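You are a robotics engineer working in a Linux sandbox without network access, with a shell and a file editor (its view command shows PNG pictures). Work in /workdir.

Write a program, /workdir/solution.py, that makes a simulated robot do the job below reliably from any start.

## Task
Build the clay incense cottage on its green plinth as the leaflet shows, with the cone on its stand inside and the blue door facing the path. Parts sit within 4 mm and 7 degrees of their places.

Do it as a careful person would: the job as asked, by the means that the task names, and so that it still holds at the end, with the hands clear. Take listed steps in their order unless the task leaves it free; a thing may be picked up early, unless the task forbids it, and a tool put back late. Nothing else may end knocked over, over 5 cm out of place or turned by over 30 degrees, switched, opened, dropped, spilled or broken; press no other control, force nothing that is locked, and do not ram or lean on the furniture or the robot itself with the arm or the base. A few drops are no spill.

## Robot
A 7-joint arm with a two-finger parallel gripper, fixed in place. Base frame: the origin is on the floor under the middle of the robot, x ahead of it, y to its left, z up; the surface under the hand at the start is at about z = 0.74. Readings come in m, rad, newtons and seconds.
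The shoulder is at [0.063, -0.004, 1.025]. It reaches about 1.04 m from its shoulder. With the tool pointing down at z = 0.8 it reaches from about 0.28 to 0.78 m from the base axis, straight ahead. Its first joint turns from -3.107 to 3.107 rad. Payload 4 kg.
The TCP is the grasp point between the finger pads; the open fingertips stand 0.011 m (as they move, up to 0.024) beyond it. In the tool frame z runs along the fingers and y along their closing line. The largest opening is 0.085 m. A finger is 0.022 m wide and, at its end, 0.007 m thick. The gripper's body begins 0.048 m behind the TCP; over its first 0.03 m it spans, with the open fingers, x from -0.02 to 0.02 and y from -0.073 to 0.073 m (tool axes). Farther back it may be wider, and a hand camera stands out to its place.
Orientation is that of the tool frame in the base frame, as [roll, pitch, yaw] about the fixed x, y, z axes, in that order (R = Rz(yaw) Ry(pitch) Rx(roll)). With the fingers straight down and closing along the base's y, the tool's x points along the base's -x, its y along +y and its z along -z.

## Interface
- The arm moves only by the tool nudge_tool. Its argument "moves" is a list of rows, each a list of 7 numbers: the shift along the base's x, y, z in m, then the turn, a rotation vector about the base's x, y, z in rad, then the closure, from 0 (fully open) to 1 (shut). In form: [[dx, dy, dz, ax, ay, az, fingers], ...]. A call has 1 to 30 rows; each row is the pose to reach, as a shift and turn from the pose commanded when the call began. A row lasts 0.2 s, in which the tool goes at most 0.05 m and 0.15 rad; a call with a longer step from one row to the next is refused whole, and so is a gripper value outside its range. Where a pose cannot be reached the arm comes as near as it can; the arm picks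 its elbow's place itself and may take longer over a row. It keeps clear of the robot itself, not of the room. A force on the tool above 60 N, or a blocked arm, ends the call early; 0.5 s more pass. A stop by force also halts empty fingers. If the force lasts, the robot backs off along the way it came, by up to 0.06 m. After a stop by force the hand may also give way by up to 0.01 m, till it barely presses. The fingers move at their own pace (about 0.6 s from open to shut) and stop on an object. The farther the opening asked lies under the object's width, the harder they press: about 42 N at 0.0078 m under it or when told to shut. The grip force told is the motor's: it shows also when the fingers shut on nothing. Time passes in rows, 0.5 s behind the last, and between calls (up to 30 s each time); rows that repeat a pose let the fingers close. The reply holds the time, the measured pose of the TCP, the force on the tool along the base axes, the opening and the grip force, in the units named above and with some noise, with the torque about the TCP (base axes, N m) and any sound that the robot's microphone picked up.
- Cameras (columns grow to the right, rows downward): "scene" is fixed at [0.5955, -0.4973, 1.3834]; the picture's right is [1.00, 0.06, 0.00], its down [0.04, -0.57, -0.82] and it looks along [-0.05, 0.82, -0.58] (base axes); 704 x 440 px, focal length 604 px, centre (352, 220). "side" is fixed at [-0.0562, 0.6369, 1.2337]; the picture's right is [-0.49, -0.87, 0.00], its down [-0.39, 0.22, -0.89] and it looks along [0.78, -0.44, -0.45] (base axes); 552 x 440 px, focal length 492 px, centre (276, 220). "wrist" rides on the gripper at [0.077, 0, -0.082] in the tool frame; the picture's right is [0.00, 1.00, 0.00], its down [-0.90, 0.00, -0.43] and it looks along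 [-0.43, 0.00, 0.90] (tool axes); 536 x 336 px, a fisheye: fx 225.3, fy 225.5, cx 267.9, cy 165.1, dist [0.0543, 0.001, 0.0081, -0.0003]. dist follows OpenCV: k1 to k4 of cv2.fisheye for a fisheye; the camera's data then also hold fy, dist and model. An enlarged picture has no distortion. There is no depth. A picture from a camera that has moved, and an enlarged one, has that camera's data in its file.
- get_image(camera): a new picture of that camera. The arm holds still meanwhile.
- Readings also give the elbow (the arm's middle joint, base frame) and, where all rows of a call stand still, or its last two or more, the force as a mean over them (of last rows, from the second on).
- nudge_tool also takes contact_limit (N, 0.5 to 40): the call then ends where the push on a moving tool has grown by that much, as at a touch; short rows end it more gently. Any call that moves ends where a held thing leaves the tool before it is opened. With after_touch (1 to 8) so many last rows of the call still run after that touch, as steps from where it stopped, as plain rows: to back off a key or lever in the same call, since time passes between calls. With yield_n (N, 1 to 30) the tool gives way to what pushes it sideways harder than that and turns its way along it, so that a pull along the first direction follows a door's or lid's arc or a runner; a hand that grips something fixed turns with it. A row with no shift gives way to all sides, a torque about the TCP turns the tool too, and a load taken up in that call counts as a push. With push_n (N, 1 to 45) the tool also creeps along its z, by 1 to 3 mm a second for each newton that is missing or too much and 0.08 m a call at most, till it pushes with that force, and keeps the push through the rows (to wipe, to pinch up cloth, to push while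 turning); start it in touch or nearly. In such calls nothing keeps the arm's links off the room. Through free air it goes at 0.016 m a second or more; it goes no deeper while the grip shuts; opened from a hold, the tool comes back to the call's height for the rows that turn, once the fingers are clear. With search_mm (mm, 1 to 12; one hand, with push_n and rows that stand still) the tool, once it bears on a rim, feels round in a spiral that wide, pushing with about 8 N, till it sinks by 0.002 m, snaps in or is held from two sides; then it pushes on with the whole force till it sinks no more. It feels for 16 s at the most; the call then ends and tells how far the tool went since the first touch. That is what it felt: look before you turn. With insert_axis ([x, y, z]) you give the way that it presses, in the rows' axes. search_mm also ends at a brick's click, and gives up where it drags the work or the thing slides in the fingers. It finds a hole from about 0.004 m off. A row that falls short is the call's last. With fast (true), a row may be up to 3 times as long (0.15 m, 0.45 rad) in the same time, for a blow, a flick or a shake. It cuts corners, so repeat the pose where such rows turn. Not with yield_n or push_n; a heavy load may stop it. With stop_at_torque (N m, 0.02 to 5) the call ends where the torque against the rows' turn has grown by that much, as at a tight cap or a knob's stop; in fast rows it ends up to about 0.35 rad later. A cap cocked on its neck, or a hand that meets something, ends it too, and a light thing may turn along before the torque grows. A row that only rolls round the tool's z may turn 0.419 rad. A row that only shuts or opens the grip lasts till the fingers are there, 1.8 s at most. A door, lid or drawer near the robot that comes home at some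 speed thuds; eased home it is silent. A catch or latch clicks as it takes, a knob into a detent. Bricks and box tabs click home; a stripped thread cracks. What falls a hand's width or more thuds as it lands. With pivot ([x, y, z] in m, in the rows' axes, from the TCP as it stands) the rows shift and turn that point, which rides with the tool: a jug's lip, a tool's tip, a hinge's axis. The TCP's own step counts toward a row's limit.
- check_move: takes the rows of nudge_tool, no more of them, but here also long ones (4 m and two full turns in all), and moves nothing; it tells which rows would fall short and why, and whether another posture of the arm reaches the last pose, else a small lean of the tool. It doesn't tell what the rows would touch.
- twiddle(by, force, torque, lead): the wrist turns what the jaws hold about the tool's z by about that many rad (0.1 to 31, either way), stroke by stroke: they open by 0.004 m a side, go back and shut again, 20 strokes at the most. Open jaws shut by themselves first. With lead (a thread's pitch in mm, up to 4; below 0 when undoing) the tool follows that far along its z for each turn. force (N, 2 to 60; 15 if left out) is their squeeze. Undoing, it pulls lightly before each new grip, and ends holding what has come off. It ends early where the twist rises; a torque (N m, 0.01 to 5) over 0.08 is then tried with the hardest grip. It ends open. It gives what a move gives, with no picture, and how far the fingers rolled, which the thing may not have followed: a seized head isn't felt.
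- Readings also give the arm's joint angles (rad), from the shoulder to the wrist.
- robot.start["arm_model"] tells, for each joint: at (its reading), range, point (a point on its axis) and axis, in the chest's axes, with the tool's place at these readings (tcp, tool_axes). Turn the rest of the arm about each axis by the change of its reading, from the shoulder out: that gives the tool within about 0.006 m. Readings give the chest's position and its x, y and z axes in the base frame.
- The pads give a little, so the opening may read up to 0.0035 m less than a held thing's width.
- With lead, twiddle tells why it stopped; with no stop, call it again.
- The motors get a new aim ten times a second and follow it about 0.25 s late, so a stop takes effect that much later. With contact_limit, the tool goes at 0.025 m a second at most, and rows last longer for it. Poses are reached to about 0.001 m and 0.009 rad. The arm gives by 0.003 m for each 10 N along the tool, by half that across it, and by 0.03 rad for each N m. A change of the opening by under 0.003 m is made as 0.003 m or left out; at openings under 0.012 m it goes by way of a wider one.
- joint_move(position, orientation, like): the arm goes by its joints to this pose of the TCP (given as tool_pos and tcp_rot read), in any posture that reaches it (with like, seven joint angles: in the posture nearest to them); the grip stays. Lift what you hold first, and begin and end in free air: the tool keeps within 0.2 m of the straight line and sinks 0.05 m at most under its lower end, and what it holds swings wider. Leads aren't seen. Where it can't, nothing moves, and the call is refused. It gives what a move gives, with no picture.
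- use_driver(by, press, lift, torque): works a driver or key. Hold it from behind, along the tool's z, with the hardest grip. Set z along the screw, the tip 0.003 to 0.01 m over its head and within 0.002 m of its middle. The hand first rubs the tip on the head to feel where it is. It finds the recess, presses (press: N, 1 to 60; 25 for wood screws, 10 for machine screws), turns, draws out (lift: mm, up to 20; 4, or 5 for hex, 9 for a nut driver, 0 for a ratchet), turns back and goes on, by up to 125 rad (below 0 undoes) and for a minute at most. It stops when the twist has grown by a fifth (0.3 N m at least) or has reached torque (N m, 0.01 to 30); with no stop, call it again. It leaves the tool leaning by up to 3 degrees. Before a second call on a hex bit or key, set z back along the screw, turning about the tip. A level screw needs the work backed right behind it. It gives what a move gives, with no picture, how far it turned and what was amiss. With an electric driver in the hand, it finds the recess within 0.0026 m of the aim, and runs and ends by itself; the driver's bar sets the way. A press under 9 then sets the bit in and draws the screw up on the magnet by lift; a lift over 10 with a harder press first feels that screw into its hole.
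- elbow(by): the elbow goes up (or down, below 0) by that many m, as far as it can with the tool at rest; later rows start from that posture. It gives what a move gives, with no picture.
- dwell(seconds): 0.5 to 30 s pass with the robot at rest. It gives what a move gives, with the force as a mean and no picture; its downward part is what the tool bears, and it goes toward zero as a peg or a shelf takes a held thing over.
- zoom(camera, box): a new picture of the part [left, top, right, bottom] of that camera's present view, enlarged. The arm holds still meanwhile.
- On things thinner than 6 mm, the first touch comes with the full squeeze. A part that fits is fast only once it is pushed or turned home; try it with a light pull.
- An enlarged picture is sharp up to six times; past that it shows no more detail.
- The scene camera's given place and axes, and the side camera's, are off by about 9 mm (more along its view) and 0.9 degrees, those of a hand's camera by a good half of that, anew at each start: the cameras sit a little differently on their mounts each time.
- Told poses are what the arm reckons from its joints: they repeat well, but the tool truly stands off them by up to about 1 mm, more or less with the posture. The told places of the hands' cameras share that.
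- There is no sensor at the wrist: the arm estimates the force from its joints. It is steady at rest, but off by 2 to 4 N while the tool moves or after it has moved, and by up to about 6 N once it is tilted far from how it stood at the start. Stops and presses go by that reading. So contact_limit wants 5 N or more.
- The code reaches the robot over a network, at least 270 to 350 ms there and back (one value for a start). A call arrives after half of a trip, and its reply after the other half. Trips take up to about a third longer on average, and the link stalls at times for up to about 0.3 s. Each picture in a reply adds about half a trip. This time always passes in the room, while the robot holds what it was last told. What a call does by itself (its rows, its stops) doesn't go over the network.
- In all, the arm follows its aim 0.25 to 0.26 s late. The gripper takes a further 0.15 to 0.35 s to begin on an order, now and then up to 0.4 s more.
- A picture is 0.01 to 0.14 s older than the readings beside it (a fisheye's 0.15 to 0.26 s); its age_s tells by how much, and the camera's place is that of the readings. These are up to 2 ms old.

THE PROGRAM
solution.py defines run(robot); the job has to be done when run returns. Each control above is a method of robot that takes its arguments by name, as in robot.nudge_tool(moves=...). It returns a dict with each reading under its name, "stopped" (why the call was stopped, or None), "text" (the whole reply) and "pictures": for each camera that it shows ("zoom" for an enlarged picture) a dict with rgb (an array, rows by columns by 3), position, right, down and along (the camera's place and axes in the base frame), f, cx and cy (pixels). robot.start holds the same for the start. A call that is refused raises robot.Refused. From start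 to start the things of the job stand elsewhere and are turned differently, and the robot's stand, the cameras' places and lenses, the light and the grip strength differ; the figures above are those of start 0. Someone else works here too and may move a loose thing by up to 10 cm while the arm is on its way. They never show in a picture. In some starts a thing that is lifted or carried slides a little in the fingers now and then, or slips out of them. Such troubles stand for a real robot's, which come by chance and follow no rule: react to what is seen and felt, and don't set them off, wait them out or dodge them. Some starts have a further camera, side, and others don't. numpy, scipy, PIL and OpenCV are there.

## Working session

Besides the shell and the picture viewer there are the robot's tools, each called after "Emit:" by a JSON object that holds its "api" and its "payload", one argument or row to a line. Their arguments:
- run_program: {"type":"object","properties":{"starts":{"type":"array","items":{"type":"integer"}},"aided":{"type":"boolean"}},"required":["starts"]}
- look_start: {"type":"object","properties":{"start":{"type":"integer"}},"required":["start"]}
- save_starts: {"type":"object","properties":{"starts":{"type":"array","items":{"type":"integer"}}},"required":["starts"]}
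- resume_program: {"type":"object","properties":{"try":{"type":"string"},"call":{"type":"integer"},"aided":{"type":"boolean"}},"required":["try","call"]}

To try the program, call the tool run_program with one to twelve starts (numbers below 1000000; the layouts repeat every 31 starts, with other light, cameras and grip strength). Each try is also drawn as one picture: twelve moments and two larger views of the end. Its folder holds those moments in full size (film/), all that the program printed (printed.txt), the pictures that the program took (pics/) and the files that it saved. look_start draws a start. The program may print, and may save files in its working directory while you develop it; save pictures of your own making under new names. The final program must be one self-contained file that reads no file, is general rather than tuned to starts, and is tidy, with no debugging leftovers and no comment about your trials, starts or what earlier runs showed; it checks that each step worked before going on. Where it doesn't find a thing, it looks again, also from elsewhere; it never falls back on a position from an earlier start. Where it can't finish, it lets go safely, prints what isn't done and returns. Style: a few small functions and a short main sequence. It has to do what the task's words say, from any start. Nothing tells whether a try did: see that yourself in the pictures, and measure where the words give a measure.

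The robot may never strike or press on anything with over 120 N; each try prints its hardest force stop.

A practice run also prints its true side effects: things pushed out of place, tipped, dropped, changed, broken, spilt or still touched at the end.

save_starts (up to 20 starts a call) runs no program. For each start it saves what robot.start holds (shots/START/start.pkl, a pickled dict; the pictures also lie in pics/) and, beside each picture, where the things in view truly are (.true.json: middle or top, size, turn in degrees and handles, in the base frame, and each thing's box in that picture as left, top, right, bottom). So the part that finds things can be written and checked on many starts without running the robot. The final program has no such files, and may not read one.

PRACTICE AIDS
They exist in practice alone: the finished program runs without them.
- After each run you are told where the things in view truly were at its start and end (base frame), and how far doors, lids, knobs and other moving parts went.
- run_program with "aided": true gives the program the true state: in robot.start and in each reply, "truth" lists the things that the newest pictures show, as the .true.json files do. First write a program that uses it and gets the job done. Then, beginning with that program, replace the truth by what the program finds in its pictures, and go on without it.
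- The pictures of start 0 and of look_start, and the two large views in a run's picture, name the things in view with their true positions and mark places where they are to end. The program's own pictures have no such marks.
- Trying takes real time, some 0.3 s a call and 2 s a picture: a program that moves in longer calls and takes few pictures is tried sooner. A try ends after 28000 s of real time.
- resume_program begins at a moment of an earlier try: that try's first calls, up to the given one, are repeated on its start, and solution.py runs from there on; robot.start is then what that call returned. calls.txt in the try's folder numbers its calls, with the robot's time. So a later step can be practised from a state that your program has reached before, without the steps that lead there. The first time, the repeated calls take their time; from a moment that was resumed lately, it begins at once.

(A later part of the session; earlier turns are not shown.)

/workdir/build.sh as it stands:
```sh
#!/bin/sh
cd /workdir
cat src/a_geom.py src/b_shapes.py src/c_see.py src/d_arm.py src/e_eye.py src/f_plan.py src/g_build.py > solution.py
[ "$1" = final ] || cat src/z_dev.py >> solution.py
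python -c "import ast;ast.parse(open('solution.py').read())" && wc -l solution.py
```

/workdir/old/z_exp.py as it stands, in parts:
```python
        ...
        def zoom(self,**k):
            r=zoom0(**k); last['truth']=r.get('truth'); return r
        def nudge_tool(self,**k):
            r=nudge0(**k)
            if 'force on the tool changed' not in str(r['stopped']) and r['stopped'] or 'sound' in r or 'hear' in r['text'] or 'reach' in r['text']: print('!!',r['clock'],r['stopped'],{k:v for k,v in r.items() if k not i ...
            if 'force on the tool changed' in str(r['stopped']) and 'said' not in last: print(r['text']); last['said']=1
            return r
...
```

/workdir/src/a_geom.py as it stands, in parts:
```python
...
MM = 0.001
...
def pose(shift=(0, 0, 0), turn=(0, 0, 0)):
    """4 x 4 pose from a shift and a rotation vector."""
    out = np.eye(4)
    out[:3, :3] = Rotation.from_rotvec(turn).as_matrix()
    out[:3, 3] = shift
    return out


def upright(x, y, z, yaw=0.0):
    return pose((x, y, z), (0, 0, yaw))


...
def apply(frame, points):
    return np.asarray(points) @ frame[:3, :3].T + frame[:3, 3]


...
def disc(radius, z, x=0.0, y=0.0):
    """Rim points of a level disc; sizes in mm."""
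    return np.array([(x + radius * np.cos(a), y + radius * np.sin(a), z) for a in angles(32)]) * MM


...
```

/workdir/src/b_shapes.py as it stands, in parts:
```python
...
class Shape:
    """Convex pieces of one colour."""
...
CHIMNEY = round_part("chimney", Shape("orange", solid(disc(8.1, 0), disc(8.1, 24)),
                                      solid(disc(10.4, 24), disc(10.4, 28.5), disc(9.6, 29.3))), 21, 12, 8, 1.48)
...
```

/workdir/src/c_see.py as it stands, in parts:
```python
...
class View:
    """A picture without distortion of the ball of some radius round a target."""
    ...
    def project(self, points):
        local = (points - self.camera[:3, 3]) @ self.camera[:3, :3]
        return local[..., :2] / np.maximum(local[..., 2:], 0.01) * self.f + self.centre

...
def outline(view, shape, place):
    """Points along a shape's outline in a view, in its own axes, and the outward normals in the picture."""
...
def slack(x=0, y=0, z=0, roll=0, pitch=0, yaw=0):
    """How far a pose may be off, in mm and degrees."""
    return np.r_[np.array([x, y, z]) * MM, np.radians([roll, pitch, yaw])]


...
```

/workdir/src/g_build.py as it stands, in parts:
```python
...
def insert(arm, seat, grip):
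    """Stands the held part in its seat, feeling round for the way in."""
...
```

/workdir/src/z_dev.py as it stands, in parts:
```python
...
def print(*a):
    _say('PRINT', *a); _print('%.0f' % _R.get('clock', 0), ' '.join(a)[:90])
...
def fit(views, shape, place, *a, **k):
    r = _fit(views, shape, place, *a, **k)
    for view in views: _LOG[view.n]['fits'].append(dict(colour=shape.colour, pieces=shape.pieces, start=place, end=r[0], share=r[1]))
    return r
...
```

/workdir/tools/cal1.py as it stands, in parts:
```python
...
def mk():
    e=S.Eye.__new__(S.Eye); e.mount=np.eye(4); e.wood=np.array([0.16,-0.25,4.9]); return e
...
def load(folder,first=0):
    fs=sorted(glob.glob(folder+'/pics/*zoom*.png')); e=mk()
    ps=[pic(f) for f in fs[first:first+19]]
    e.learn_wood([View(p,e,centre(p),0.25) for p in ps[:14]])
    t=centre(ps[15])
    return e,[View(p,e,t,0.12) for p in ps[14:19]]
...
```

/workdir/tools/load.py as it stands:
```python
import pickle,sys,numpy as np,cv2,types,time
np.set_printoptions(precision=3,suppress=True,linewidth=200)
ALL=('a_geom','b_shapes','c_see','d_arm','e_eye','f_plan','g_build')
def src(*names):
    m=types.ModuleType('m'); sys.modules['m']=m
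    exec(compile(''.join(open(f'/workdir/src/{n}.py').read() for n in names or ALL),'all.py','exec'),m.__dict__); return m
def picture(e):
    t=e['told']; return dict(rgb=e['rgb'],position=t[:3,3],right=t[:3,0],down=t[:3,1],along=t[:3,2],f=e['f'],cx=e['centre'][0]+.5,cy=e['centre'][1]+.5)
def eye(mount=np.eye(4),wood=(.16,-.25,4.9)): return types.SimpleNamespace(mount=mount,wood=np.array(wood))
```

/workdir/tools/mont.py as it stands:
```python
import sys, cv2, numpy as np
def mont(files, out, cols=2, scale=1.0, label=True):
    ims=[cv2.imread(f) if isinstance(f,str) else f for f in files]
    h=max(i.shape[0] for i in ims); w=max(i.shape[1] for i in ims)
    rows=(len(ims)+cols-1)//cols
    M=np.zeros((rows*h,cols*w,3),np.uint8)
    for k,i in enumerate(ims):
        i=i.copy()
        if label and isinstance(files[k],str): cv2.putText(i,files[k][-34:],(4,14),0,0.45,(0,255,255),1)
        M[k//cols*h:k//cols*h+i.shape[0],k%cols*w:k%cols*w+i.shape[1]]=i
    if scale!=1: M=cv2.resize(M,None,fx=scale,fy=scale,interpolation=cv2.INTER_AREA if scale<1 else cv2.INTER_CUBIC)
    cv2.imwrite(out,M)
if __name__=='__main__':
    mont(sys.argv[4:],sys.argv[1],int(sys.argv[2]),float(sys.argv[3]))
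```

Emit:
{"api": "run_program", "payload": {
  "starts": [2047,3119,4242,203040],
  "aided": true
}}

```text
start 2047: the program ran to its end; ended at 1117 s after 642 calls; force stops 0; side effects: none; picture: runs/025_start2047/film.png
truly, at the start (base frame, m): cottage plinth middle [0.671, 0.245, 0.75], turned -82.0 degrees; grooved post middle [0.594, 0.111, 0.78], turned 36.0 degrees; grooved post middle [0.467, 0.275, 0.78], turned 117.0 degrees; grooved post middle [0.593, 0.476, 0.78], turned -168.0 degrees; grooved post middle [0.625, 0.008, 0.78], turned 14.0 degrees; square window wall middle [0.323, 0.465, 0.778], turned 47.0 degrees; door wall middle [0.354, 0.436, 0.778], turned 47.0 degrees; square window wall middle [0.384, 0.407, 0.778], turned 47.0 degrees; round window wall middle [0.415, 0.379, 0.778], turned 47.0 degrees; incense stand middle [0.342, 0.311, 0.752], turned 160.0 degrees; incense cone middle [0.488, 0.329, 0.755], turned 136.0 degrees; cottage roof middle [0.784, 0.057, 0.779], turned -40.0 degrees; cottage chimney middle [0.532, 0.307, 0.755], turned 109.0 degrees; slotted drying block middle [0.369, 0.422, 0.749], turned -43.0 degrees
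truly, at the end (base frame, m): cottage plinth middle [0.671, 0.245, 0.75], turned -82.0 degrees; grooved post middle [0.642, 0.283, 0.786], turned 8.0 degrees; grooved post middle [0.72, 0.209, 0.786], turned 98.0 degrees; grooved post middle [0.653, 0.2, 0.786], turned -172.0 degrees; grooved post middle [0.709, 0.292, 0.786], turned 8.0 degrees; square window wall middle [0.675, 0.287, 0.791], turned 7.0 degrees; door wall middle [0.647, 0.242, 0.791], turned 97.0 degrees; square window wall middle [0.687, 0.204, 0.791], turned 8.0 degrees; round window wall middle [0.714, 0.25, 0.791], turned -82.0 degrees; incense stand middle [0.682, 0.245, 0.758], turned 150.0 degrees; incense cone middle [0.682, 0.244, 0.78], turned 111.0 degrees; cottage roof middle [0.682, 0.245, 0.857], turned -82.0 degrees; cottage chimney middle [0.681, 0.245, 0.903], turned 97.0 degrees; cottage leaflet middle [0.825, 0.497, 0.873], turned -50.0 degrees
1115 The cottage is built.
pecks 1 1 1 6 1 10 1 3 1 1 1 24 pics 100 real 750

start 3119: the program ran to its end; ended at 799 s after 477 calls; force stops 0; side effects: none; picture: runs/025_start3119/film.png
truly, at the start (base frame, m): cottage plinth middle [0.586, 0.2, 0.75], turned -16.0 degrees; grooved post middle [0.381, 0.165, 0.78], turned 14.0 degrees; grooved post middle [0.711, 0.316, 0.78], turned 175.0 degrees; grooved post middle [0.624, 0.003, 0.78], turned 166.0 degrees; grooved post middle [0.77, 0.166, 0.78], turned -44.0 degrees; square window wall middle [0.337, 0.395, 0.778], turned 63.0 degrees; door wall middle [0.374, 0.376, 0.778], turned 63.0 degrees; square window wall middle [0.412, 0.357, 0.778], turned 63.0 degrees; round window wall middle [0.449, 0.338, 0.778], turned 63.0 degrees; incense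 stand middle [0.487, 0.084, 0.752], turned -58.0 degrees; incense cone middle [0.309, 0.491, 0.755], turned -158.0 degrees; cottage roof middle [0.74, 0.047, 0.779], turned -125.0 degrees; cottage chimney middle [0.574, 0.481, 0.755], turned -70.0 degrees
truly, at the end (base frame, m): cottage plinth middle [0.586, 0.2, 0.75], turned -16.0 degrees; grooved post middle [0.538, 0.189, 0.786], turned -16.0 degrees; grooved post middle [0.557, 0.254, 0.786], turned 163.0 degrees; grooved post middle [0.62, 0.166, 0.786], turned 164.0 degrees; grooved post middle [0.638, 0.231, 0.786], turned -106.0 degrees; square window wall middle [0.629, 0.198, 0.791], turned 74.0 degrees; door wall middle [0.579, 0.177, 0.791], turned -16.0 degrees; square window wall middle [0.548, 0.221, 0.791], turned 74.0 degrees; round window wall middle [0.598, 0.242, 0.791], turned -16.0 degrees; incense stand middle [0.589, 0.211, 0.758], turned -39.0 degrees; incense cone middle [0.59, 0.211, 0.78], turned -165.0 degrees; cottage roof middle [0.588, 0.21, 0.857], turned 164.0 degrees; cottage chimney middle [0.589, 0.21, 0.903], turned -54.0 degrees; slotted drying block middle [0.393, 0.366, 0.749], turned -27.0 degrees
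joint_move from [-0.9  0.2 -1.9  1.5  0.2  1.5 -0.2]
797 The cottage is built.
pecks 1 1 1 1 3 1 8 1 1 1 1 1 pics 100 real 527

start 4242: the program ran to its end; ended at 964 s after 552 calls; force stops 0; side effects: none; picture: runs/025_start4242/film.png
truly, at the start (base frame, m): cottage plinth middle [0.614, 0.272, 0.75], turned -35.0 degrees; grooved post middle [0.855, 0.225, 0.78], turned -139.0 degrees; grooved post middle [0.673, 0.386, 0.78], turned 112.0 degrees; grooved post middle [0.549, 0.165, 0.78], turned 47.0 degrees; grooved post middle [0.701, 0.023, 0.78], turned -28.0 degrees; square window wall middle [0.335, 0.408, 0.778], turned 49.0 degrees; door wall middle [0.367, 0.381, 0.778], turned 49.0 degrees; square window wall middle [0.398, 0.354, 0.778], turned 49.0 degrees; round window wall middle [0.43, 0.326, 0.778], turned 49.0 degrees; incense stand middle [0.472, 0.168, 0.752], turned -24.0 degrees; incense cone middle [0.648, 0.412, 0.755], turned 136.0 degrees; cottage roof middle [0.845, 0.022, 0.779], turned -111.0 degrees; cottage chimney middle [0.526, 0.402, 0.755], turned 123.0 degrees; slotted drying block middle [0.382, 0.367, 0.749], turned -41.0 degrees; hand crank middle [0.229, 0.623, 0.751], turned 45.0 degrees; spacer block middle [0.12, 0.658, 0.758], turned -45.0 degrees
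truly, at the end (base frame, m): cottage plinth middle [0.614, 0.271, 0.75], turned -35.0 degrees; grooved post middle [0.566, 0.276, 0.786], turned -125.0 degrees; grooved post middle [0.635, 0.227, 0.786], turned 145.0 degrees; grooved post middle [0.674, 0.283, 0.786], turned 55.0 degrees; grooved post middle [0.605, 0.331, 0.786], turned 55.0 degrees; square window wall middle [0.587, 0.303, 0.791], turned 55.0 degrees; door wall middle [0.601, 0.251, 0.791], turned 145.0 degrees; square window wall middle [0.655, 0.254, 0.791], turned 55.0 degrees; round window wall middle [0.639, 0.307, 0.791], turned -35.0 degrees; incense stand middle [0.62, 0.28, 0.758], turned -16.0 degrees; incense cone middle [0.62, 0.28, 0.78], turned 42.0 degrees; cottage roof middle [0.621, 0.278, 0.857], turned -35.0 degrees; cottage chimney middle [0.621, 0.278, 0.903], turned 92.0 degrees; slotted drying block middle [0.383, 0.367, 0.749], turned -41.0 degrees; cottage leaflet middle [0.865, 0.445, 0.873], turned -40.0 degrees
271 post: it has slid in the fingers
837 chimney: it has been moved
962 The cottage is built.
pecks 1 1 1 2 4 1 1 1 1 1 1 1 0 1 pics 127 real 617

start 203040: the program ran to its end; ended at 1468 s after 882 calls; force stops 0; side effects: none; picture: runs/025_start203040/film.png
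truly, at the start (base frame, m): cottage plinth middle [0.612, 0.371, 0.75], turned -132.0 degrees; grooved post middle [0.559, 0.16, 0.78], turned 100.0 degrees; grooved post middle [0.57, 0.236, 0.78], turned 53.0 degrees; grooved post middle [0.643, 0.137, 0.78], turned -79.0 degrees; grooved post middle [0.726, 0.12, 0.78], turned -87.0 degrees; square window wall middle [0.312, 0.404, 0.778], turned 48.0 degrees; door wall middle [0.343, 0.375, 0.778], turned 48.0 degrees; square window wall middle [0.375, 0.347, 0.778], turned 48.0 degrees; round window wall middle [0.406, 0.319, 0.778], turned 48.0 degrees; incense stand middle [0.388, 0.609, 0.752], turned 62.0 degrees; incense cone middle [0.278, 0.596, 0.755], turned -77.0 degrees; cottage roof middle [0.827, 0.227, 0.779], turned 81.0 degrees; cottage chimney middle [0.649, 0.513, 0.755], turned -9.0 degrees; slotted drying block middle [0.359, 0.361, 0.749], turned -42.0 degrees; spacer block middle [0.085, 0.764, 0.758], turned -45.0 degrees; hand crank middle [0.194, 0.729, 0.751], turned 45.0 degrees
truly, at the end (base frame, m): cottage plinth middle [0.612, 0.371, 0.75], turned -132.0 degrees; grooved post middle [0.623, 0.419, 0.786], turned 138.0 degrees; grooved post middle [0.673, 0.374, 0.786], turned 48.0 degrees; grooved post middle [0.566, 0.356, 0.786], turned -42.0 degrees; grooved post middle [0.617, 0.311, 0.786], turned -42.0 degrees; square window wall middle [0.648, 0.397, 0.791], turned -42.0 degrees; door wall middle [0.593, 0.388, 0.791], turned 48.0 degrees; square window wall middle [0.591, 0.335, 0.791], turned -42.0 degrees; round window wall middle [0.644, 0.342, 0.791], turned 48.0 degrees; incense stand middle [0.619, 0.365, 0.758], turned 23.0 degrees; incense cone middle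 [0.618, 0.366, 0.78], turned -119.0 degrees; cottage roof middle [0.619, 0.365, 0.857], turned 48.0 degrees; cottage chimney middle [0.625, 0.368, 0.905], turned -14.0 degrees
joint_move from [ 0.8 -0.2  1.   1.5  0.2  1.5 -0.2]
934 chimney: the chimney is not in its place
1012 chimney: none is to be seen where the hand can take it
1085 chimney: none is to be seen where the hand can take it
1156 chimney: none is to be seen where the hand can take it
1232 chimney: none is to be seen where the hand can take it
1304 chimney: none is to be seen where the hand can take it
1384 chimney: none is to be seen where the hand can take it
1462 chimney: none is to be seen where the hand can take it
1462 Stopped, as chimney failed 8 times. Not built in: chimney
pecks 1 1 1 1 1 1 1 1 1 1 1 21 0 0 0 0 0 0 0 pics 209 real 943
```

```bash
cd /workdir && for s in 203040 2047; do echo "#### $s"; grep -n "stock" runs/025_start$s/log.txt | cut -c1-160; awk '/== roof/{f=1} f' runs/025_start$s/log.txt | head -48 | cut -c1-170; done
```

```text
#### 203040
1: 106.1 stock: table 0.7399 mount [ 0.004 -0.004  0.003] wood [ 0.166 -0.254  4.98 ] leaflet [0.88  0.524] 0.93
 626.9 == roof call 374
 634.9    #88 loose_parts/inspect roof [0.827 0.228 0.779] y81 q0.99 err [-0.  1. -0.] y81.0 t0 d [-0.1 -0.   0. ]
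 634.9  inspect roof [0.827 0.228 0.779] y79 q0.96 err [ 0.  1. -0.] y81.0 t0 -> True
 634.9  plan tilt 0.30 twists -0.5 -1.5 width 28 seat [0.619 0.367 0.818] up 1.0
 639.2    #89 fetch/pick_up roof [0.827 0.229 0.779] y81 q0.99 err [ 0.  2. -0.] y81.0 t0 d [0.5 0.1 0. ]
 646.9    #90 fetch/pick_up roof [0.827 0.228 0.779] y81 q0.79 err [ 0.  1. -0.] y81.0 t0 d [ 0.  -0.1  0. ]
 656.9    #91 offset_of post [0.622 0.421 0.786] y-132 q0.83 err [ 0.  2. -0.] y138.0 t0 d [ 0.5 -0.5  0. ]
 660.5    #92 offset_of post [0.617 0.313 0.786] y-131 q0.86 err [-0.  2. -0.] y-42.0 t0 d [ 0.6 -0.4  0. ]
 673.0    peck [ 1.  -1.2  2.3] rim 8 open 28.1 [-1. -1. -3.] call 403
 677.9    #93 offset_of roof [0.62  0.368 0.857] y-132 q0.98 err [ 0.  2. -0.] y48.0 t0 d [0.5 0.6 0. ]
 677.9 == chimney call 407
 689.6    #95 loose_parts/inspect chimney [0.649 0.515 0.755] y18 q0.99 err [-0.  2. -0.] y-9.0 t0 d [ 0.2 -0.   0. ]
 689.6  inspect chimney [0.649 0.515 0.755] y0 q0.76 err [ 0.  2. -0.] y-9.0 t0 -> True
 689.6  plan tilt 0.20 twists 0.1 -0.0 width 21 seat [0.62  0.367 0.888] up 1.0
 693.8    #96 fetch/pick_up chimney [0.649 0.515 0.755] y-14 q0.99 err [-0.  2. -0.] y-9.0 t0 d [ 0.1 -0.1  0. ]
 701.4    #97 fetch/pick_up chimney [0.648 0.515 0.755] y-28 q0.99 err [-1.  2. -0.] y-9.0 t0 d [-0.2 -0.3  0. ]
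 710.6    #98 offset_of roof [0.62  0.368 0.857] y-132 q0.99 err [ 0.  2. -0.] y48.0 t0 d [0.6 0.8 0. ]
 720.4    peck [-0.1  0.4  7.5] rim 8 open 19.9 [-2.  1.  1.] call 431
 729.6    peck [-0.5 -0.2  7.7] rim 8 open 19.9 [0. 1. 1.] call 436
 738.7    peck [0.5 0.2 7.7] rim 8 open 19.9 [-0.  0. -1.] call 441
 751.2    peck [-0.3 -0.1  7.7] rim 8 open 19.9 [-2. -1. -0.] call 449
 760.4    peck [ 0.2 -0.6  7. ] rim 8 open 19.9 [-1. -0.  0.] call 454
 769.6    peck [0.3 0.3 7.4] rim 8 open 19.9 [-0.  1.  1.] call 459
 780.2    peck [0.8 0.3 7.3] rim 8 open 19.9 [-0.  0.  0.] call 465
 789.2    peck [-0.3 -0.4  7.7] rim 8 open 19.9 [-1.  0.  0.] call 470
 798.3    peck [-0.1  0.2  7.3] rim 8 open 19.9 [-0. -1.  0.] call 475
 808.9    peck [ 0.2 -0.4  7.4] rim 8 open 19.9 [-1.  0.  0.] call 480
 818.1    peck [-0.3 -0.1  7.1] rim 8 open 19.9 [-0.  0.  1.] call 485
 830.6    peck [ 0.3 -1.1  7.2] rim 8 open 19.9 [ 0. -1. -0.] call 493
 839.8    peck [0.5 0.2 7.1] rim 8 open 19.9 [-1. -1.  0.] call 498
 852.5    peck [-0.3 -0.7  7.5] rim 8 open 19.9 [-1.  1.  0.] call 506
 861.6    peck [-0.5  0.3  7. ] rim 8 open 19.9 [ 0. -1. -1.] call 511
 870.6    peck [ 0.5 -0.   8.1] rim 8 open 19.9 [-1. -0. -1.] call 516
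 879.5    peck [ 0.2 -0.4  7.1] rim 8 open 19.9 [-0. -0.  0.] call 521
 890.1    peck [ 0.8 -0.5  6.5] rim 8 open 19.6 [ 0.  0. -1.] call 527
 901.9    peck [0.9 0.3 7. ] rim 8 open 19.6 [-0.  0.  0.] call 534
 912.4    peck [1.  0.3 7.3] rim 8 open 19.6 [-1.  0.  1.] call 540
 925.6    peck [0.1 0.2 3.4] rim 8 open 19.2 [ 0.  1. -1.] call 547
 930.2    #99 offset_of FAILED chimney q0.22 d 
 934.5    #100 offset_of FAILED chimney q0.21 d 
 934.5 PRINT chimney: the chimney is not in its place
 934.5 == chimney call 554
 939.7    #101 find_plinth/look_round FAILED plinth q0.28 d 
 946.9    #103 all round None
 946.9  inspect chimney [0.62  0.368 0.903] y-132 q1.00 err [-5. -0. -2.] y-14.0 t45 -> False
1012.3 PRINT chimney: none is to be seen where the hand can take it
1012.3 == chimney call 608
1023.6    #119 find_plinth/look_round FAILED plinth q0.29 d 
#### 2047
1: 103.4 stock: table 0.7401 mount [-0.006 -0.    -0.006] wood [ 0.142 -0.226  4.928] leaflet [0.822 0.491] 0.90
 781.1 == roof call 445
 791.2    #88 loose_parts/inspect roof [0.783 0.056 0.779] y140 q0.99 err [-1. -1. -0.] y-40.0 t0 d [-0.5  0.   0. ]
 791.2  inspect roof [0.783 0.056 0.779] y137 q0.94 err [-1. -1. -0.] y-40.0 t0 -> True
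 791.2  plan tilt 0.10 twists 0.8 -0.3 width 28 seat [0.68  0.245 0.818] up 1.0
 796.3    #89 fetch/pick_up roof [0.783 0.057 0.779] y140 q0.99 err [-1.  0. -0.] y-40.0 t0 d [-0.4  1.4 -0. ]
 800.4    #90 fetch/pick_up roof [0.782 0.057 0.779] y140 q0.82 err [-2.  0. -0.] y-40.0 t0 d [-0.8  0.   0. ]
 810.2    #91 offset_of post [0.641 0.281 0.786] y-83 q0.84 err [ 0. -2. -0.] y7.0 t0 d [ 0.7 -0.9  0. ]
 813.9    #92 offset_of post [0.72  0.208 0.786] y-83 q0.86 err [-0. -1. -0.] y98.0 t0 d [0.9 0.2 0. ]
 824.5    peck [0.2 0.7 0.1] rim 8 open 27.9 [ 1.  0. -2.] call 470
 829.3    #93 offset_of roof [0.682 0.244 0.857] y-83 q0.99 err [-0. -1. -0.] y-83.0 t0 d [ 1.  -0.6  0. ]
 829.3 == chimney call 474
 838.5    #95 loose_parts/inspect chimney [0.533 0.305 0.755] y0 q0.99 err [ 1. -2. -0.] y109.0 t0 d [0.2 0.2 0. ]
 838.5  inspect chimney [0.533 0.305 0.755] y0 q0.74 err [ 1. -2. -0.] y109.0 t0 -> True
 838.5  plan tilt 0.00 twists -0.0 0.0 width 21 seat [0.681 0.244 0.888] up 1.0
 843.5    #96 fetch/pick_up chimney [0.533 0.305 0.755] y0 q0.99 err [ 1. -2. -0.] y109.0 t0 d [0. 0. 0.]
 849.0    #97 fetch/pick_up chimney [0.532 0.306 0.755] y9 q0.99 err [-0. -1. -0.] y109.0 t0 d [-1.   0.8  0. ]
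 858.1    #98 offset_of roof [0.681 0.244 0.857] y-83 q0.99 err [-1. -1. -0.] y-83.0 t0 d [ 1.  -0.4  0. ]
 868.1    peck [ 0.5 -0.   7.8] rim 8 open 19.6 [1. 1. 2.] call 497
 880.8    peck [0.2 0.7 8.1] rim 8 open 19.6 [0. 1. 2.] call 505
 892.1    peck [-0.1  0.3  7.8] rim 8 open 19.6 [0. 1. 4.] call 512
 904.7    peck [-1.2  0.2  7.8] rim 8 open 19.6 [-1.  1.  2.] call 520
 913.9    peck [0.8 0.3 7.8] rim 8 open 19.6 [0. 1. 2.] call 525
 926.8    peck [-0.6 -0.   7.9] rim 8 open 19.6 [2. 1. 3.] call 533
 935.9    peck [0.2 0.3 7.7] rim 8 open 19.6 [0. 1. 2.] call 538
 946.4    peck [0.6 0.5 8.1] rim 8 open 19.6 [-1.  1.  2.] call 544
 956.6    peck [-0.4  0.4  7.8] rim 8 open 19.6 [-1.  1.  3.] call 550
 968.0    peck [-0.4 -0.4  8. ] rim 8 open 19.6 [0. 0. 3.] call 557
 977.3    peck [0.3 0.3 7.8] rim 8 open 19.6 [-1.  1.  2.] call 562
 986.5    peck [-0.2 -0.6  7.7] rim 8 open 19.6 [1. 1. 1.] call 567
 995.6    peck [-0.  -0.   7.7] rim 8 open 19.6 [0. 1. 3.] call 572
1006.1    peck [-0.2 -0.1  7.7] rim 8 open 19.6 [0. 3. 2.] call 578
1015.3    peck [ 0.6 -0.1  8. ] rim 8 open 19.6 [0. 0. 1.] call 583
1024.5    peck [0.4 0.1 7.8] rim 8 open 19.6 [0. 1. 2.] call 588
1037.4    peck [0.1 0.  7.7] rim 8 open 19.6 [0. 1. 2.] call 596
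1046.8    peck [0.5 0.6 8. ] rim 8 open 19.6 [1. 1. 2.] call 601
1057.0    peck [ 0.4 -0.5  7.7] rim 8 open 19.2 [0. 0. 3.] call 607
1069.8    peck [ 0.1 -0.1  7.9] rim 8 open 19.2 [-0.  1.  1.] call 615
1078.9    peck [0.4 0.  8.2] rim 8 open 19.2 [2. 1. 2.] call 620
1088.0    peck [-0.5  0.2  7.7] rim 8 open 19.2 [1. 1. 1.] call 625
1098.4    peck [0.3 0.2 8. ] rim 8 open 19.2 [-1.  2.  3.] call 631
1109.8    peck [0.1 0.3 0.1] rim 8 open 19.2 [1. 1. 3.] call 637
1114.6    #99 offset_of chimney [0.681 0.244 0.903] y-78 q0.99 err [ 0. -1. -0.] y97.0 t0 d [-0.4  0.1  0. ]
1114.6 PRINT The cottage is built.
1116.6 q [-0.538 -0.07  -0.878  0.269 -0.148  0.243 -1.944] [0.939 1.283 0.159 2.129 0.541 1.789 1.545]
```

```bash
cd /workdir && python tools/show.py 203040:97 203040:98 203040:99 2047:97 2047:98 2047:99 >/dev/null; grep -h "pecks" runs/0{17,21}_start*/printed.txt | awk '{print $(NF-4)}' | tr '\n' ' '; echo; grep -h "pecks" runs/0{17,21}_start*/printed.txt | cut -c1-45
```

```text
4 1 1 1 1 1 1 1 1 1 1 1 1 1 1 1 3 5 12 3 
pecks 1 1 1 1 1 2 1 1 3 1 1 4 pics 102 real 7
pecks 1 1 1 1 1 1 2 1 3 1 1 1 1 pics 106 real
pecks 1 1 1 1 1 1 1 1 1 1 1 1 pics 102 real 6
pecks 1 1 1 1 1 1 1 1 1 1 1 1 pics 101 real 6
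pecks 1 1 2 1 1 2 1 1 1 1 1 6 2 1 pics 127 re
pecks 1 1 1 2 1 1 1 1 1 2 1 1 1 pics 116 real
pecks 1 1 1 1 1 1 1 1 1 1 1 1 pics 100 real 6
pecks 1 1 1 1 2 1 1 1 1 1 1 1 pics 100 real 7
pecks 1 0 1 1 1 1 1 1 1 1 1 1 1 pics 107 real
pecks 1 1 1 1 1 1 1 1 1 1 1 1 pics 100 real 9
pecks 1 1 1 1 1 1 1 1 1 1 1 1 pics 100 real 9
pecks 1 1 1 1 1 1 1 1 1 1 1 1 pics 102 real 9
pecks 1 1 2 2 1 1 1 1 1 1 1 2 2 1 pics 113 re
pecks 1 1 1 1 1 1 1 1 1 1 0 1 1 pics 105 real
pecks 1 1 1 1 1 1 1 1 1 3 0 1 1 pics 105 real
pecks 0 1 1 1 1 1 1 1 1 1 1 1 2 1 pics 112 re
pecks 1 1 1 1 1 1 1 1 1 1 1 3 pics 114 real 1
pecks 1 1 1 1 1 1 1 1 1 1 1 5 pics 100 real 1
pecks 1 1 1 1 2 2 1 1 1 1 1 1 12 pics 106 rea
pecks 1 1 1 1 1 1 1 1 1 1 1 3 pics 100 real 1
```

View /workdir/tmp/m.png

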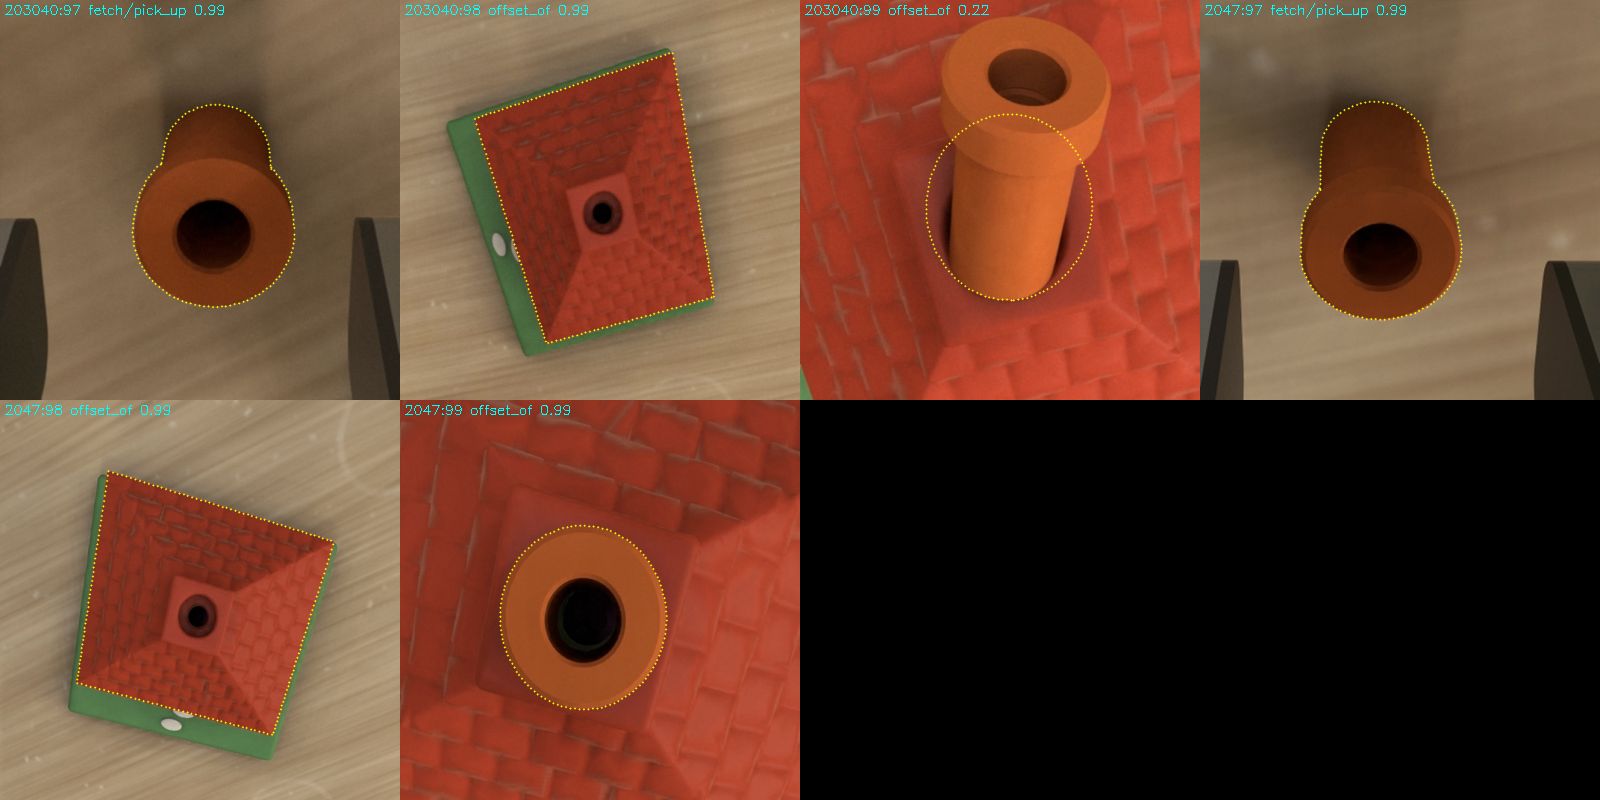

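```bash
cd /workdir && sed -n 426,433p runs/025_start203040/calls.txt; sed -n 492,498p runs/025_start2047/calls.txt; cat > solution.py <<'E'
def run(robot):
    print(robot.start["tool_pos"], robot.start["tcp_rot"], robot.start["opening"])
    c = 1.0
    for dz in (0, 0.003, 0.005):
        robot.nudge_tool(moves=[[0, 0, dz, 0, 0, 0, c]] * 3)
        r = robot.zoom(camera="wrist", box=[213, 195, 323, 305])
        print(r["tool_pos"], [(t["name"], t["centre"]) for t in r["truth"] if "chimney" in t["name"] or "roof" in t["name"]])
E
```

```text
426 710.9 s zoom
427 713.3 s nudge_tool
428 714.3 s nudge_tool
429 716.9 s nudge_tool
430 718.1 s nudge_tool
431 720.4 s nudge_tool
432 722.2 s nudge_tool
433 723.2 s nudge_tool
492 858.5 s zoom
493 860.7 s nudge_tool
494 861.8 s nudge_tool
495 864.4 s nudge_tool
496 865.6 s nudge_tool
497 868.1 s nudge_tool
498 870.0 s nudge_tool
```

Emit:
{"api": "resume_program", "payload": {
  "try": "025_start203040",
  "call": 431,
  "aided": true
}}

```text
start 203040: the program crashed; ended at 722 s after 2 calls; force stops 0; side effects: co pot is still touched; picture: runs/026_start203040/film.png
truly, at the start (base frame, m): cottage plinth middle [0.612, 0.371, 0.75], turned -132.0 degrees; grooved post middle [0.559, 0.16, 0.78], turned 100.0 degrees; grooved post middle [0.57, 0.236, 0.78], turned 53.0 degrees; grooved post middle [0.643, 0.137, 0.78], turned -79.0 degrees; grooved post middle [0.726, 0.12, 0.78], turned -87.0 degrees; square window wall middle [0.312, 0.404, 0.778], turned 48.0 degrees; door wall middle [0.343, 0.375, 0.778], turned 48.0 degrees; square window wall middle [0.375, 0.347, 0.778], turned 48.0 degrees; round window wall middle [0.406, 0.319, 0.778], turned 48.0 degrees; incense stand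 middle [0.388, 0.609, 0.752], turned 62.0 degrees; incense cone middle [0.278, 0.596, 0.755], turned -77.0 degrees; cottage roof middle [0.827, 0.227, 0.779], turned 81.0 degrees; cottage chimney middle [0.649, 0.513, 0.755], turned -9.0 degrees; slotted drying block middle [0.359, 0.361, 0.749], turned -42.0 degrees; spacer block middle [0.085, 0.764, 0.758], turned -45.0 degrees; hand crank middle [0.194, 0.729, 0.751], turned 45.0 degrees
truly, at the end (base frame, m): cottage plinth middle [0.612, 0.371, 0.75], turned -132.0 degrees; grooved post middle [0.623, 0.419, 0.786], turned 138.0 degrees; grooved post middle [0.673, 0.373, 0.786], turned 48.0 degrees; grooved post middle [0.566, 0.357, 0.786], turned -42.0 degrees; grooved post middle [0.617, 0.311, 0.786], turned -42.0 degrees; square window wall middle [0.648, 0.397, 0.791], turned -42.0 degrees; door wall middle [0.594, 0.389, 0.791], turned 48.0 degrees; square window wall middle [0.591, 0.335, 0.791], turned -42.0 degrees; round window wall middle [0.644, 0.343, 0.791], turned 48.0 degrees; incense stand middle [0.619, 0.365, 0.758], turned 23.0 degrees; incense cone middle [0.618, 0.366, 0.78], turned -119.0 degrees; cottage roof middle [0.62, 0.366, 0.857], turned 48.0 degrees; cottage chimney middle [0.62, 0.368, 0.911], turned 7.0 degrees; slotted drying block middle [0.359, 0.362, 0.749], turned -42.0 degrees; cottage leaflet middle [0.882, 0.525, 0.873], turned -44.0 degrees
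[0.6174, 0.3664, 0.9334] [-3.138, -0.201, 0.574] 0.0199
Traceback (most recent call last):
  File "solution.py", line 7, in run
    print(r["tool_pos"], [(t["name"], t["centre"]) for t in r["truth"] if "chimney" in t["name"] or "roof" in t["name"]])
          ~^^^^^^^^^^^^
KeyError: 'tool_pos'
```

```bash
cd /workdir && ls runs/026_start203040/pics | tail -4; f=$(ls runs/026_start203040/pics/*zoom.png | tail -1); cp $f tmp/m.png; cat ${f%.png}.json
```

```text
481_zoom.json
481_zoom.png
{"position": [0.6669, 0.3989, 1.0277], "right": [0.5433, -0.8395, -0.0042], "down": [-0.8141, -0.5281, 0.2417], "along": [-0.205, -0.1279, -0.9704], "f": 930.9, "cx": 267.4, "cy": -124.5, "age_s": 0.239}
```

View /workdir/tmp/m.png

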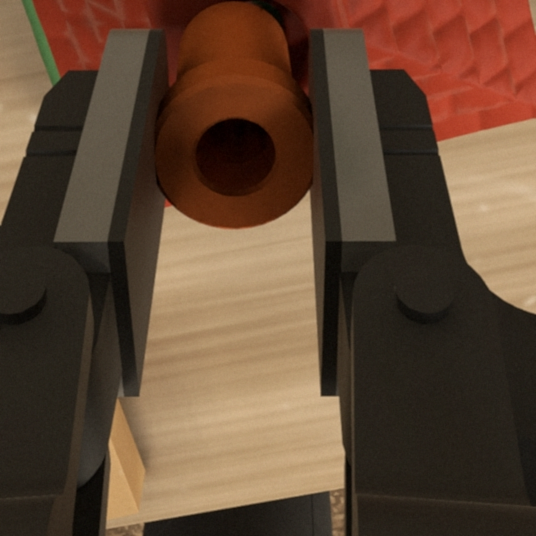

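```bash
cd /workdir; cat > solution.py <<'E'
import pickle
def run(robot):
    out = []
    for dz in (0.012, 0.01, 0.018):
        robot.nudge_tool(moves=[[0, 0, dz, 0, 0, 0, 1.0]] * 3)
        m = robot.nudge_tool(moves=[[0, 0, 0, 0, 0, 0, 1.0]])
        r = robot.zoom(camera="wrist", box=[208, 135, 328, 255])
        out.append((m["tool_pos"], m["tcp_rot"], r["pictures"]["zoom"], r["truth"]))
    pickle.dump(out, open("hover.pkl", "wb"))
E
```

```text
(no output)
```

Emit:
{"api": "resume_program", "payload": {
  "try": "025_start203040",
  "call": 431,
  "aided": true
}}

```text
start 203040: the program ran to its end; ended at 729 s after 9 calls; force stops 0; side effects: co pot is still touched; picture: runs/027_start203040/film.png
truly, at the start (base frame, m): cottage plinth middle [0.612, 0.371, 0.75], turned -132.0 degrees; grooved post middle [0.559, 0.16, 0.78], turned 100.0 degrees; grooved post middle [0.57, 0.236, 0.78], turned 53.0 degrees; grooved post middle [0.643, 0.137, 0.78], turned -79.0 degrees; grooved post middle [0.726, 0.12, 0.78], turned -87.0 degrees; square window wall middle [0.312, 0.404, 0.778], turned 48.0 degrees; door wall middle [0.343, 0.375, 0.778], turned 48.0 degrees; square window wall middle [0.375, 0.347, 0.778], turned 48.0 degrees; round window wall middle [0.406, 0.319, 0.778], turned 48.0 degrees; incense stand middle [0.388, 0.609, 0.752], turned 62.0 degrees; incense cone middle [0.278, 0.596, 0.755], turned -77.0 degrees; cottage roof middle [0.827, 0.227, 0.779], turned 81.0 degrees; cottage chimney middle [0.649, 0.513, 0.755], turned -9.0 degrees; slotted drying block middle [0.359, 0.361, 0.749], turned -42.0 degrees; spacer block middle [0.085, 0.764, 0.758], turned -45.0 degrees; hand crank middle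 [0.194, 0.729, 0.751], turned 45.0 degrees
truly, at the end (base frame, m): cottage plinth middle [0.612, 0.371, 0.75], turned -132.0 degrees; grooved post middle [0.673, 0.373, 0.786], turned 48.0 degrees; grooved post middle [0.566, 0.357, 0.786], turned -42.0 degrees; grooved post middle [0.617, 0.311, 0.786], turned -42.0 degrees; square window wall middle [0.591, 0.335, 0.791], turned -42.0 degrees; round window wall middle [0.644, 0.343, 0.791], turned 48.0 degrees; cottage roof middle [0.62, 0.366, 0.857], turned 48.0 degrees; cottage chimney middle [0.619, 0.367, 0.95], turned 6.0 degrees; cottage leaflet middle [0.882, 0.525, 0.873], turned -44.0 degrees; slotted drying block middle [0.359, 0.362, 0.749], turned -42.0 degrees
```

Emit:
{"api": "resume_program", "payload": {
  "try": "025_start2047",
  "call": 497,
  "aided": true
}}

```text
start 2047: the program ran to its end; ended at 877 s after 9 calls; force stops 0; side effects: co pot is still touched; picture: runs/028_start2047/film.png
truly, at the start (base frame, m): cottage plinth middle [0.671, 0.245, 0.75], turned -82.0 degrees; grooved post middle [0.594, 0.111, 0.78], turned 36.0 degrees; grooved post middle [0.467, 0.275, 0.78], turned 117.0 degrees; grooved post middle [0.593, 0.476, 0.78], turned -168.0 degrees; grooved post middle [0.625, 0.008, 0.78], turned 14.0 degrees; square window wall middle [0.323, 0.465, 0.778], turned 47.0 degrees; door wall middle [0.354, 0.436, 0.778], turned 47.0 degrees; square window wall middle [0.384, 0.407, 0.778], turned 47.0 degrees; round window wall middle [0.415, 0.379, 0.778], turned 47.0 degrees; incense stand middle [0.342, 0.311, 0.752], turned 160.0 degrees; incense cone middle [0.488, 0.329, 0.755], turned 136.0 degrees; cottage roof middle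 [0.784, 0.057, 0.779], turned -40.0 degrees; cottage chimney middle [0.532, 0.307, 0.755], turned 109.0 degrees; slotted drying block middle [0.369, 0.422, 0.749], turned -43.0 degrees
truly, at the end (base frame, m): cottage plinth middle [0.671, 0.245, 0.75], turned -82.0 degrees; grooved post middle [0.642, 0.283, 0.786], turned 7.0 degrees; grooved post middle [0.72, 0.209, 0.786], turned 98.0 degrees; grooved post middle [0.653, 0.2, 0.786], turned -171.0 degrees; grooved post middle [0.709, 0.292, 0.786], turned 8.0 degrees; square window wall middle [0.675, 0.287, 0.791], turned 7.0 degrees; door wall middle [0.647, 0.242, 0.791], turned 97.0 degrees; square window wall middle [0.686, 0.203, 0.791], turned 8.0 degrees; round window wall middle [0.714, 0.25, 0.791], turned -82.0 degrees; incense stand middle [0.682, 0.245, 0.758], turned 150.0 degrees; incense cone middle [0.682, 0.244, 0.78], turned 111.0 degrees; cottage roof middle [0.682, 0.245, 0.857], turned -83.0 degrees; cottage chimney middle [0.683, 0.242, 0.95], turned 100.0 degrees; cottage leaflet middle [0.825, 0.497, 0.873], turned -50.0 degrees; slotted drying block middle [0.37, 0.421, 0.749], turned -43.0 degrees
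```

```bash
cd /workdir; ./build.sh final; cat > tools/hov.py <<'E'
import sys,pickle; sys.path.insert(0,'/workdir/tools')
from cal1 import *
import cv2
tiles=[]
for s,r in ((203040,'027'),(2047,'028')):
    L=pickle.load(open(f'runs/025_start{s}/log.pkl','rb')); e=mk(); e.mount=L[98]['mount']; e.wood=L[98]['wood']
    roof=L[98]['fits'][-1]['end']; seat=roof@upright(0,0,70*MM)
    H=pickle.load(open(f'runs/{r}_start{s}/hover.pkl','rb'))
    for k,(p,rot,pic_,tr) in enumerate(H):
        tool=pose(p,Rotation.from_euler('xyz',rot).as_rotvec()); v=View(pic_,e,seat[:3,3],0.03)
        ch=[t for t in tr if 'chimney' in t['name']][0]['centre']
        held=upright(*seat[:2,3],ch[2]-0.0147)
        hp,hq=fit([v],CHIMNEY.shape,held,slack(20,20),(3,2,1,0.8))
        im=np.ascontiguousarray(pic_['rgb']); out=f'{s} {k} held {((hp-seat)[:3,3]*1000).round(1)} q{hq:.2f}'
        for name,sh in (('mouth',Shape('hole',disc(9,7.5))),('flue',Shape('hole',disc(5,0)))):
            q,qq=fit([v],sh,seat,slack(20,20),(3,2,1,0.8)); out+=f' | {name} {((q-seat)[:2,3]*1000).round(1)} q{qq:.2f}'
            for u in v.project(apply(q,sh.points)): cv2.circle(im,tuple(np.int32(np.rint(u))),1,(0,255,255),-1)
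        for u in v.project(apply(hp,outline(v,CHIMNEY.shape,hp)[0])): cv2.circle(im,tuple(np.int32(np.rint(u))),1,(255,255,0),-1)
        print(out); tiles.append(im)
Image.fromarray(np.vstack([np.hstack(tiles[:3]),np.hstack(tiles[3:])])).save('tmp/m.png')
E
python tools/hov.py
```

```text
1137 solution.py
203040 0 held [-1.1  2.3 20.4] q0.86 | mouth [-1.4 -0.4] q0.60 | flue [-0.1 -0.1] q0.58
203040 1 held [-1.3  2.2 30.4] q0.87 | mouth [-1.3 -0.6] q0.63 | flue [-0.1 -0. ] q0.90
203040 2 held [-1.8  1.7 47.4] q0.88 | mouth [-0.5 -0.5] q0.92 | flue [-0.4 -0.2] q0.93
2047 0 held [-0.3 -1.2 20.2] q0.86 | mouth [-0.7  1.1] q0.65 | flue [-0.7  1.5] q0.93
2047 1 held [ 0.  -1.1 30.2] q0.88 | mouth [-0.8  1.1] q0.75 | flue [-0.7  1.5] q0.96
2047 2 held [-0.8 -1.3 47.2] q0.85 | mouth [-0.9  1.3] q0.92 | flue [-0.9  1.6] q0.96
```

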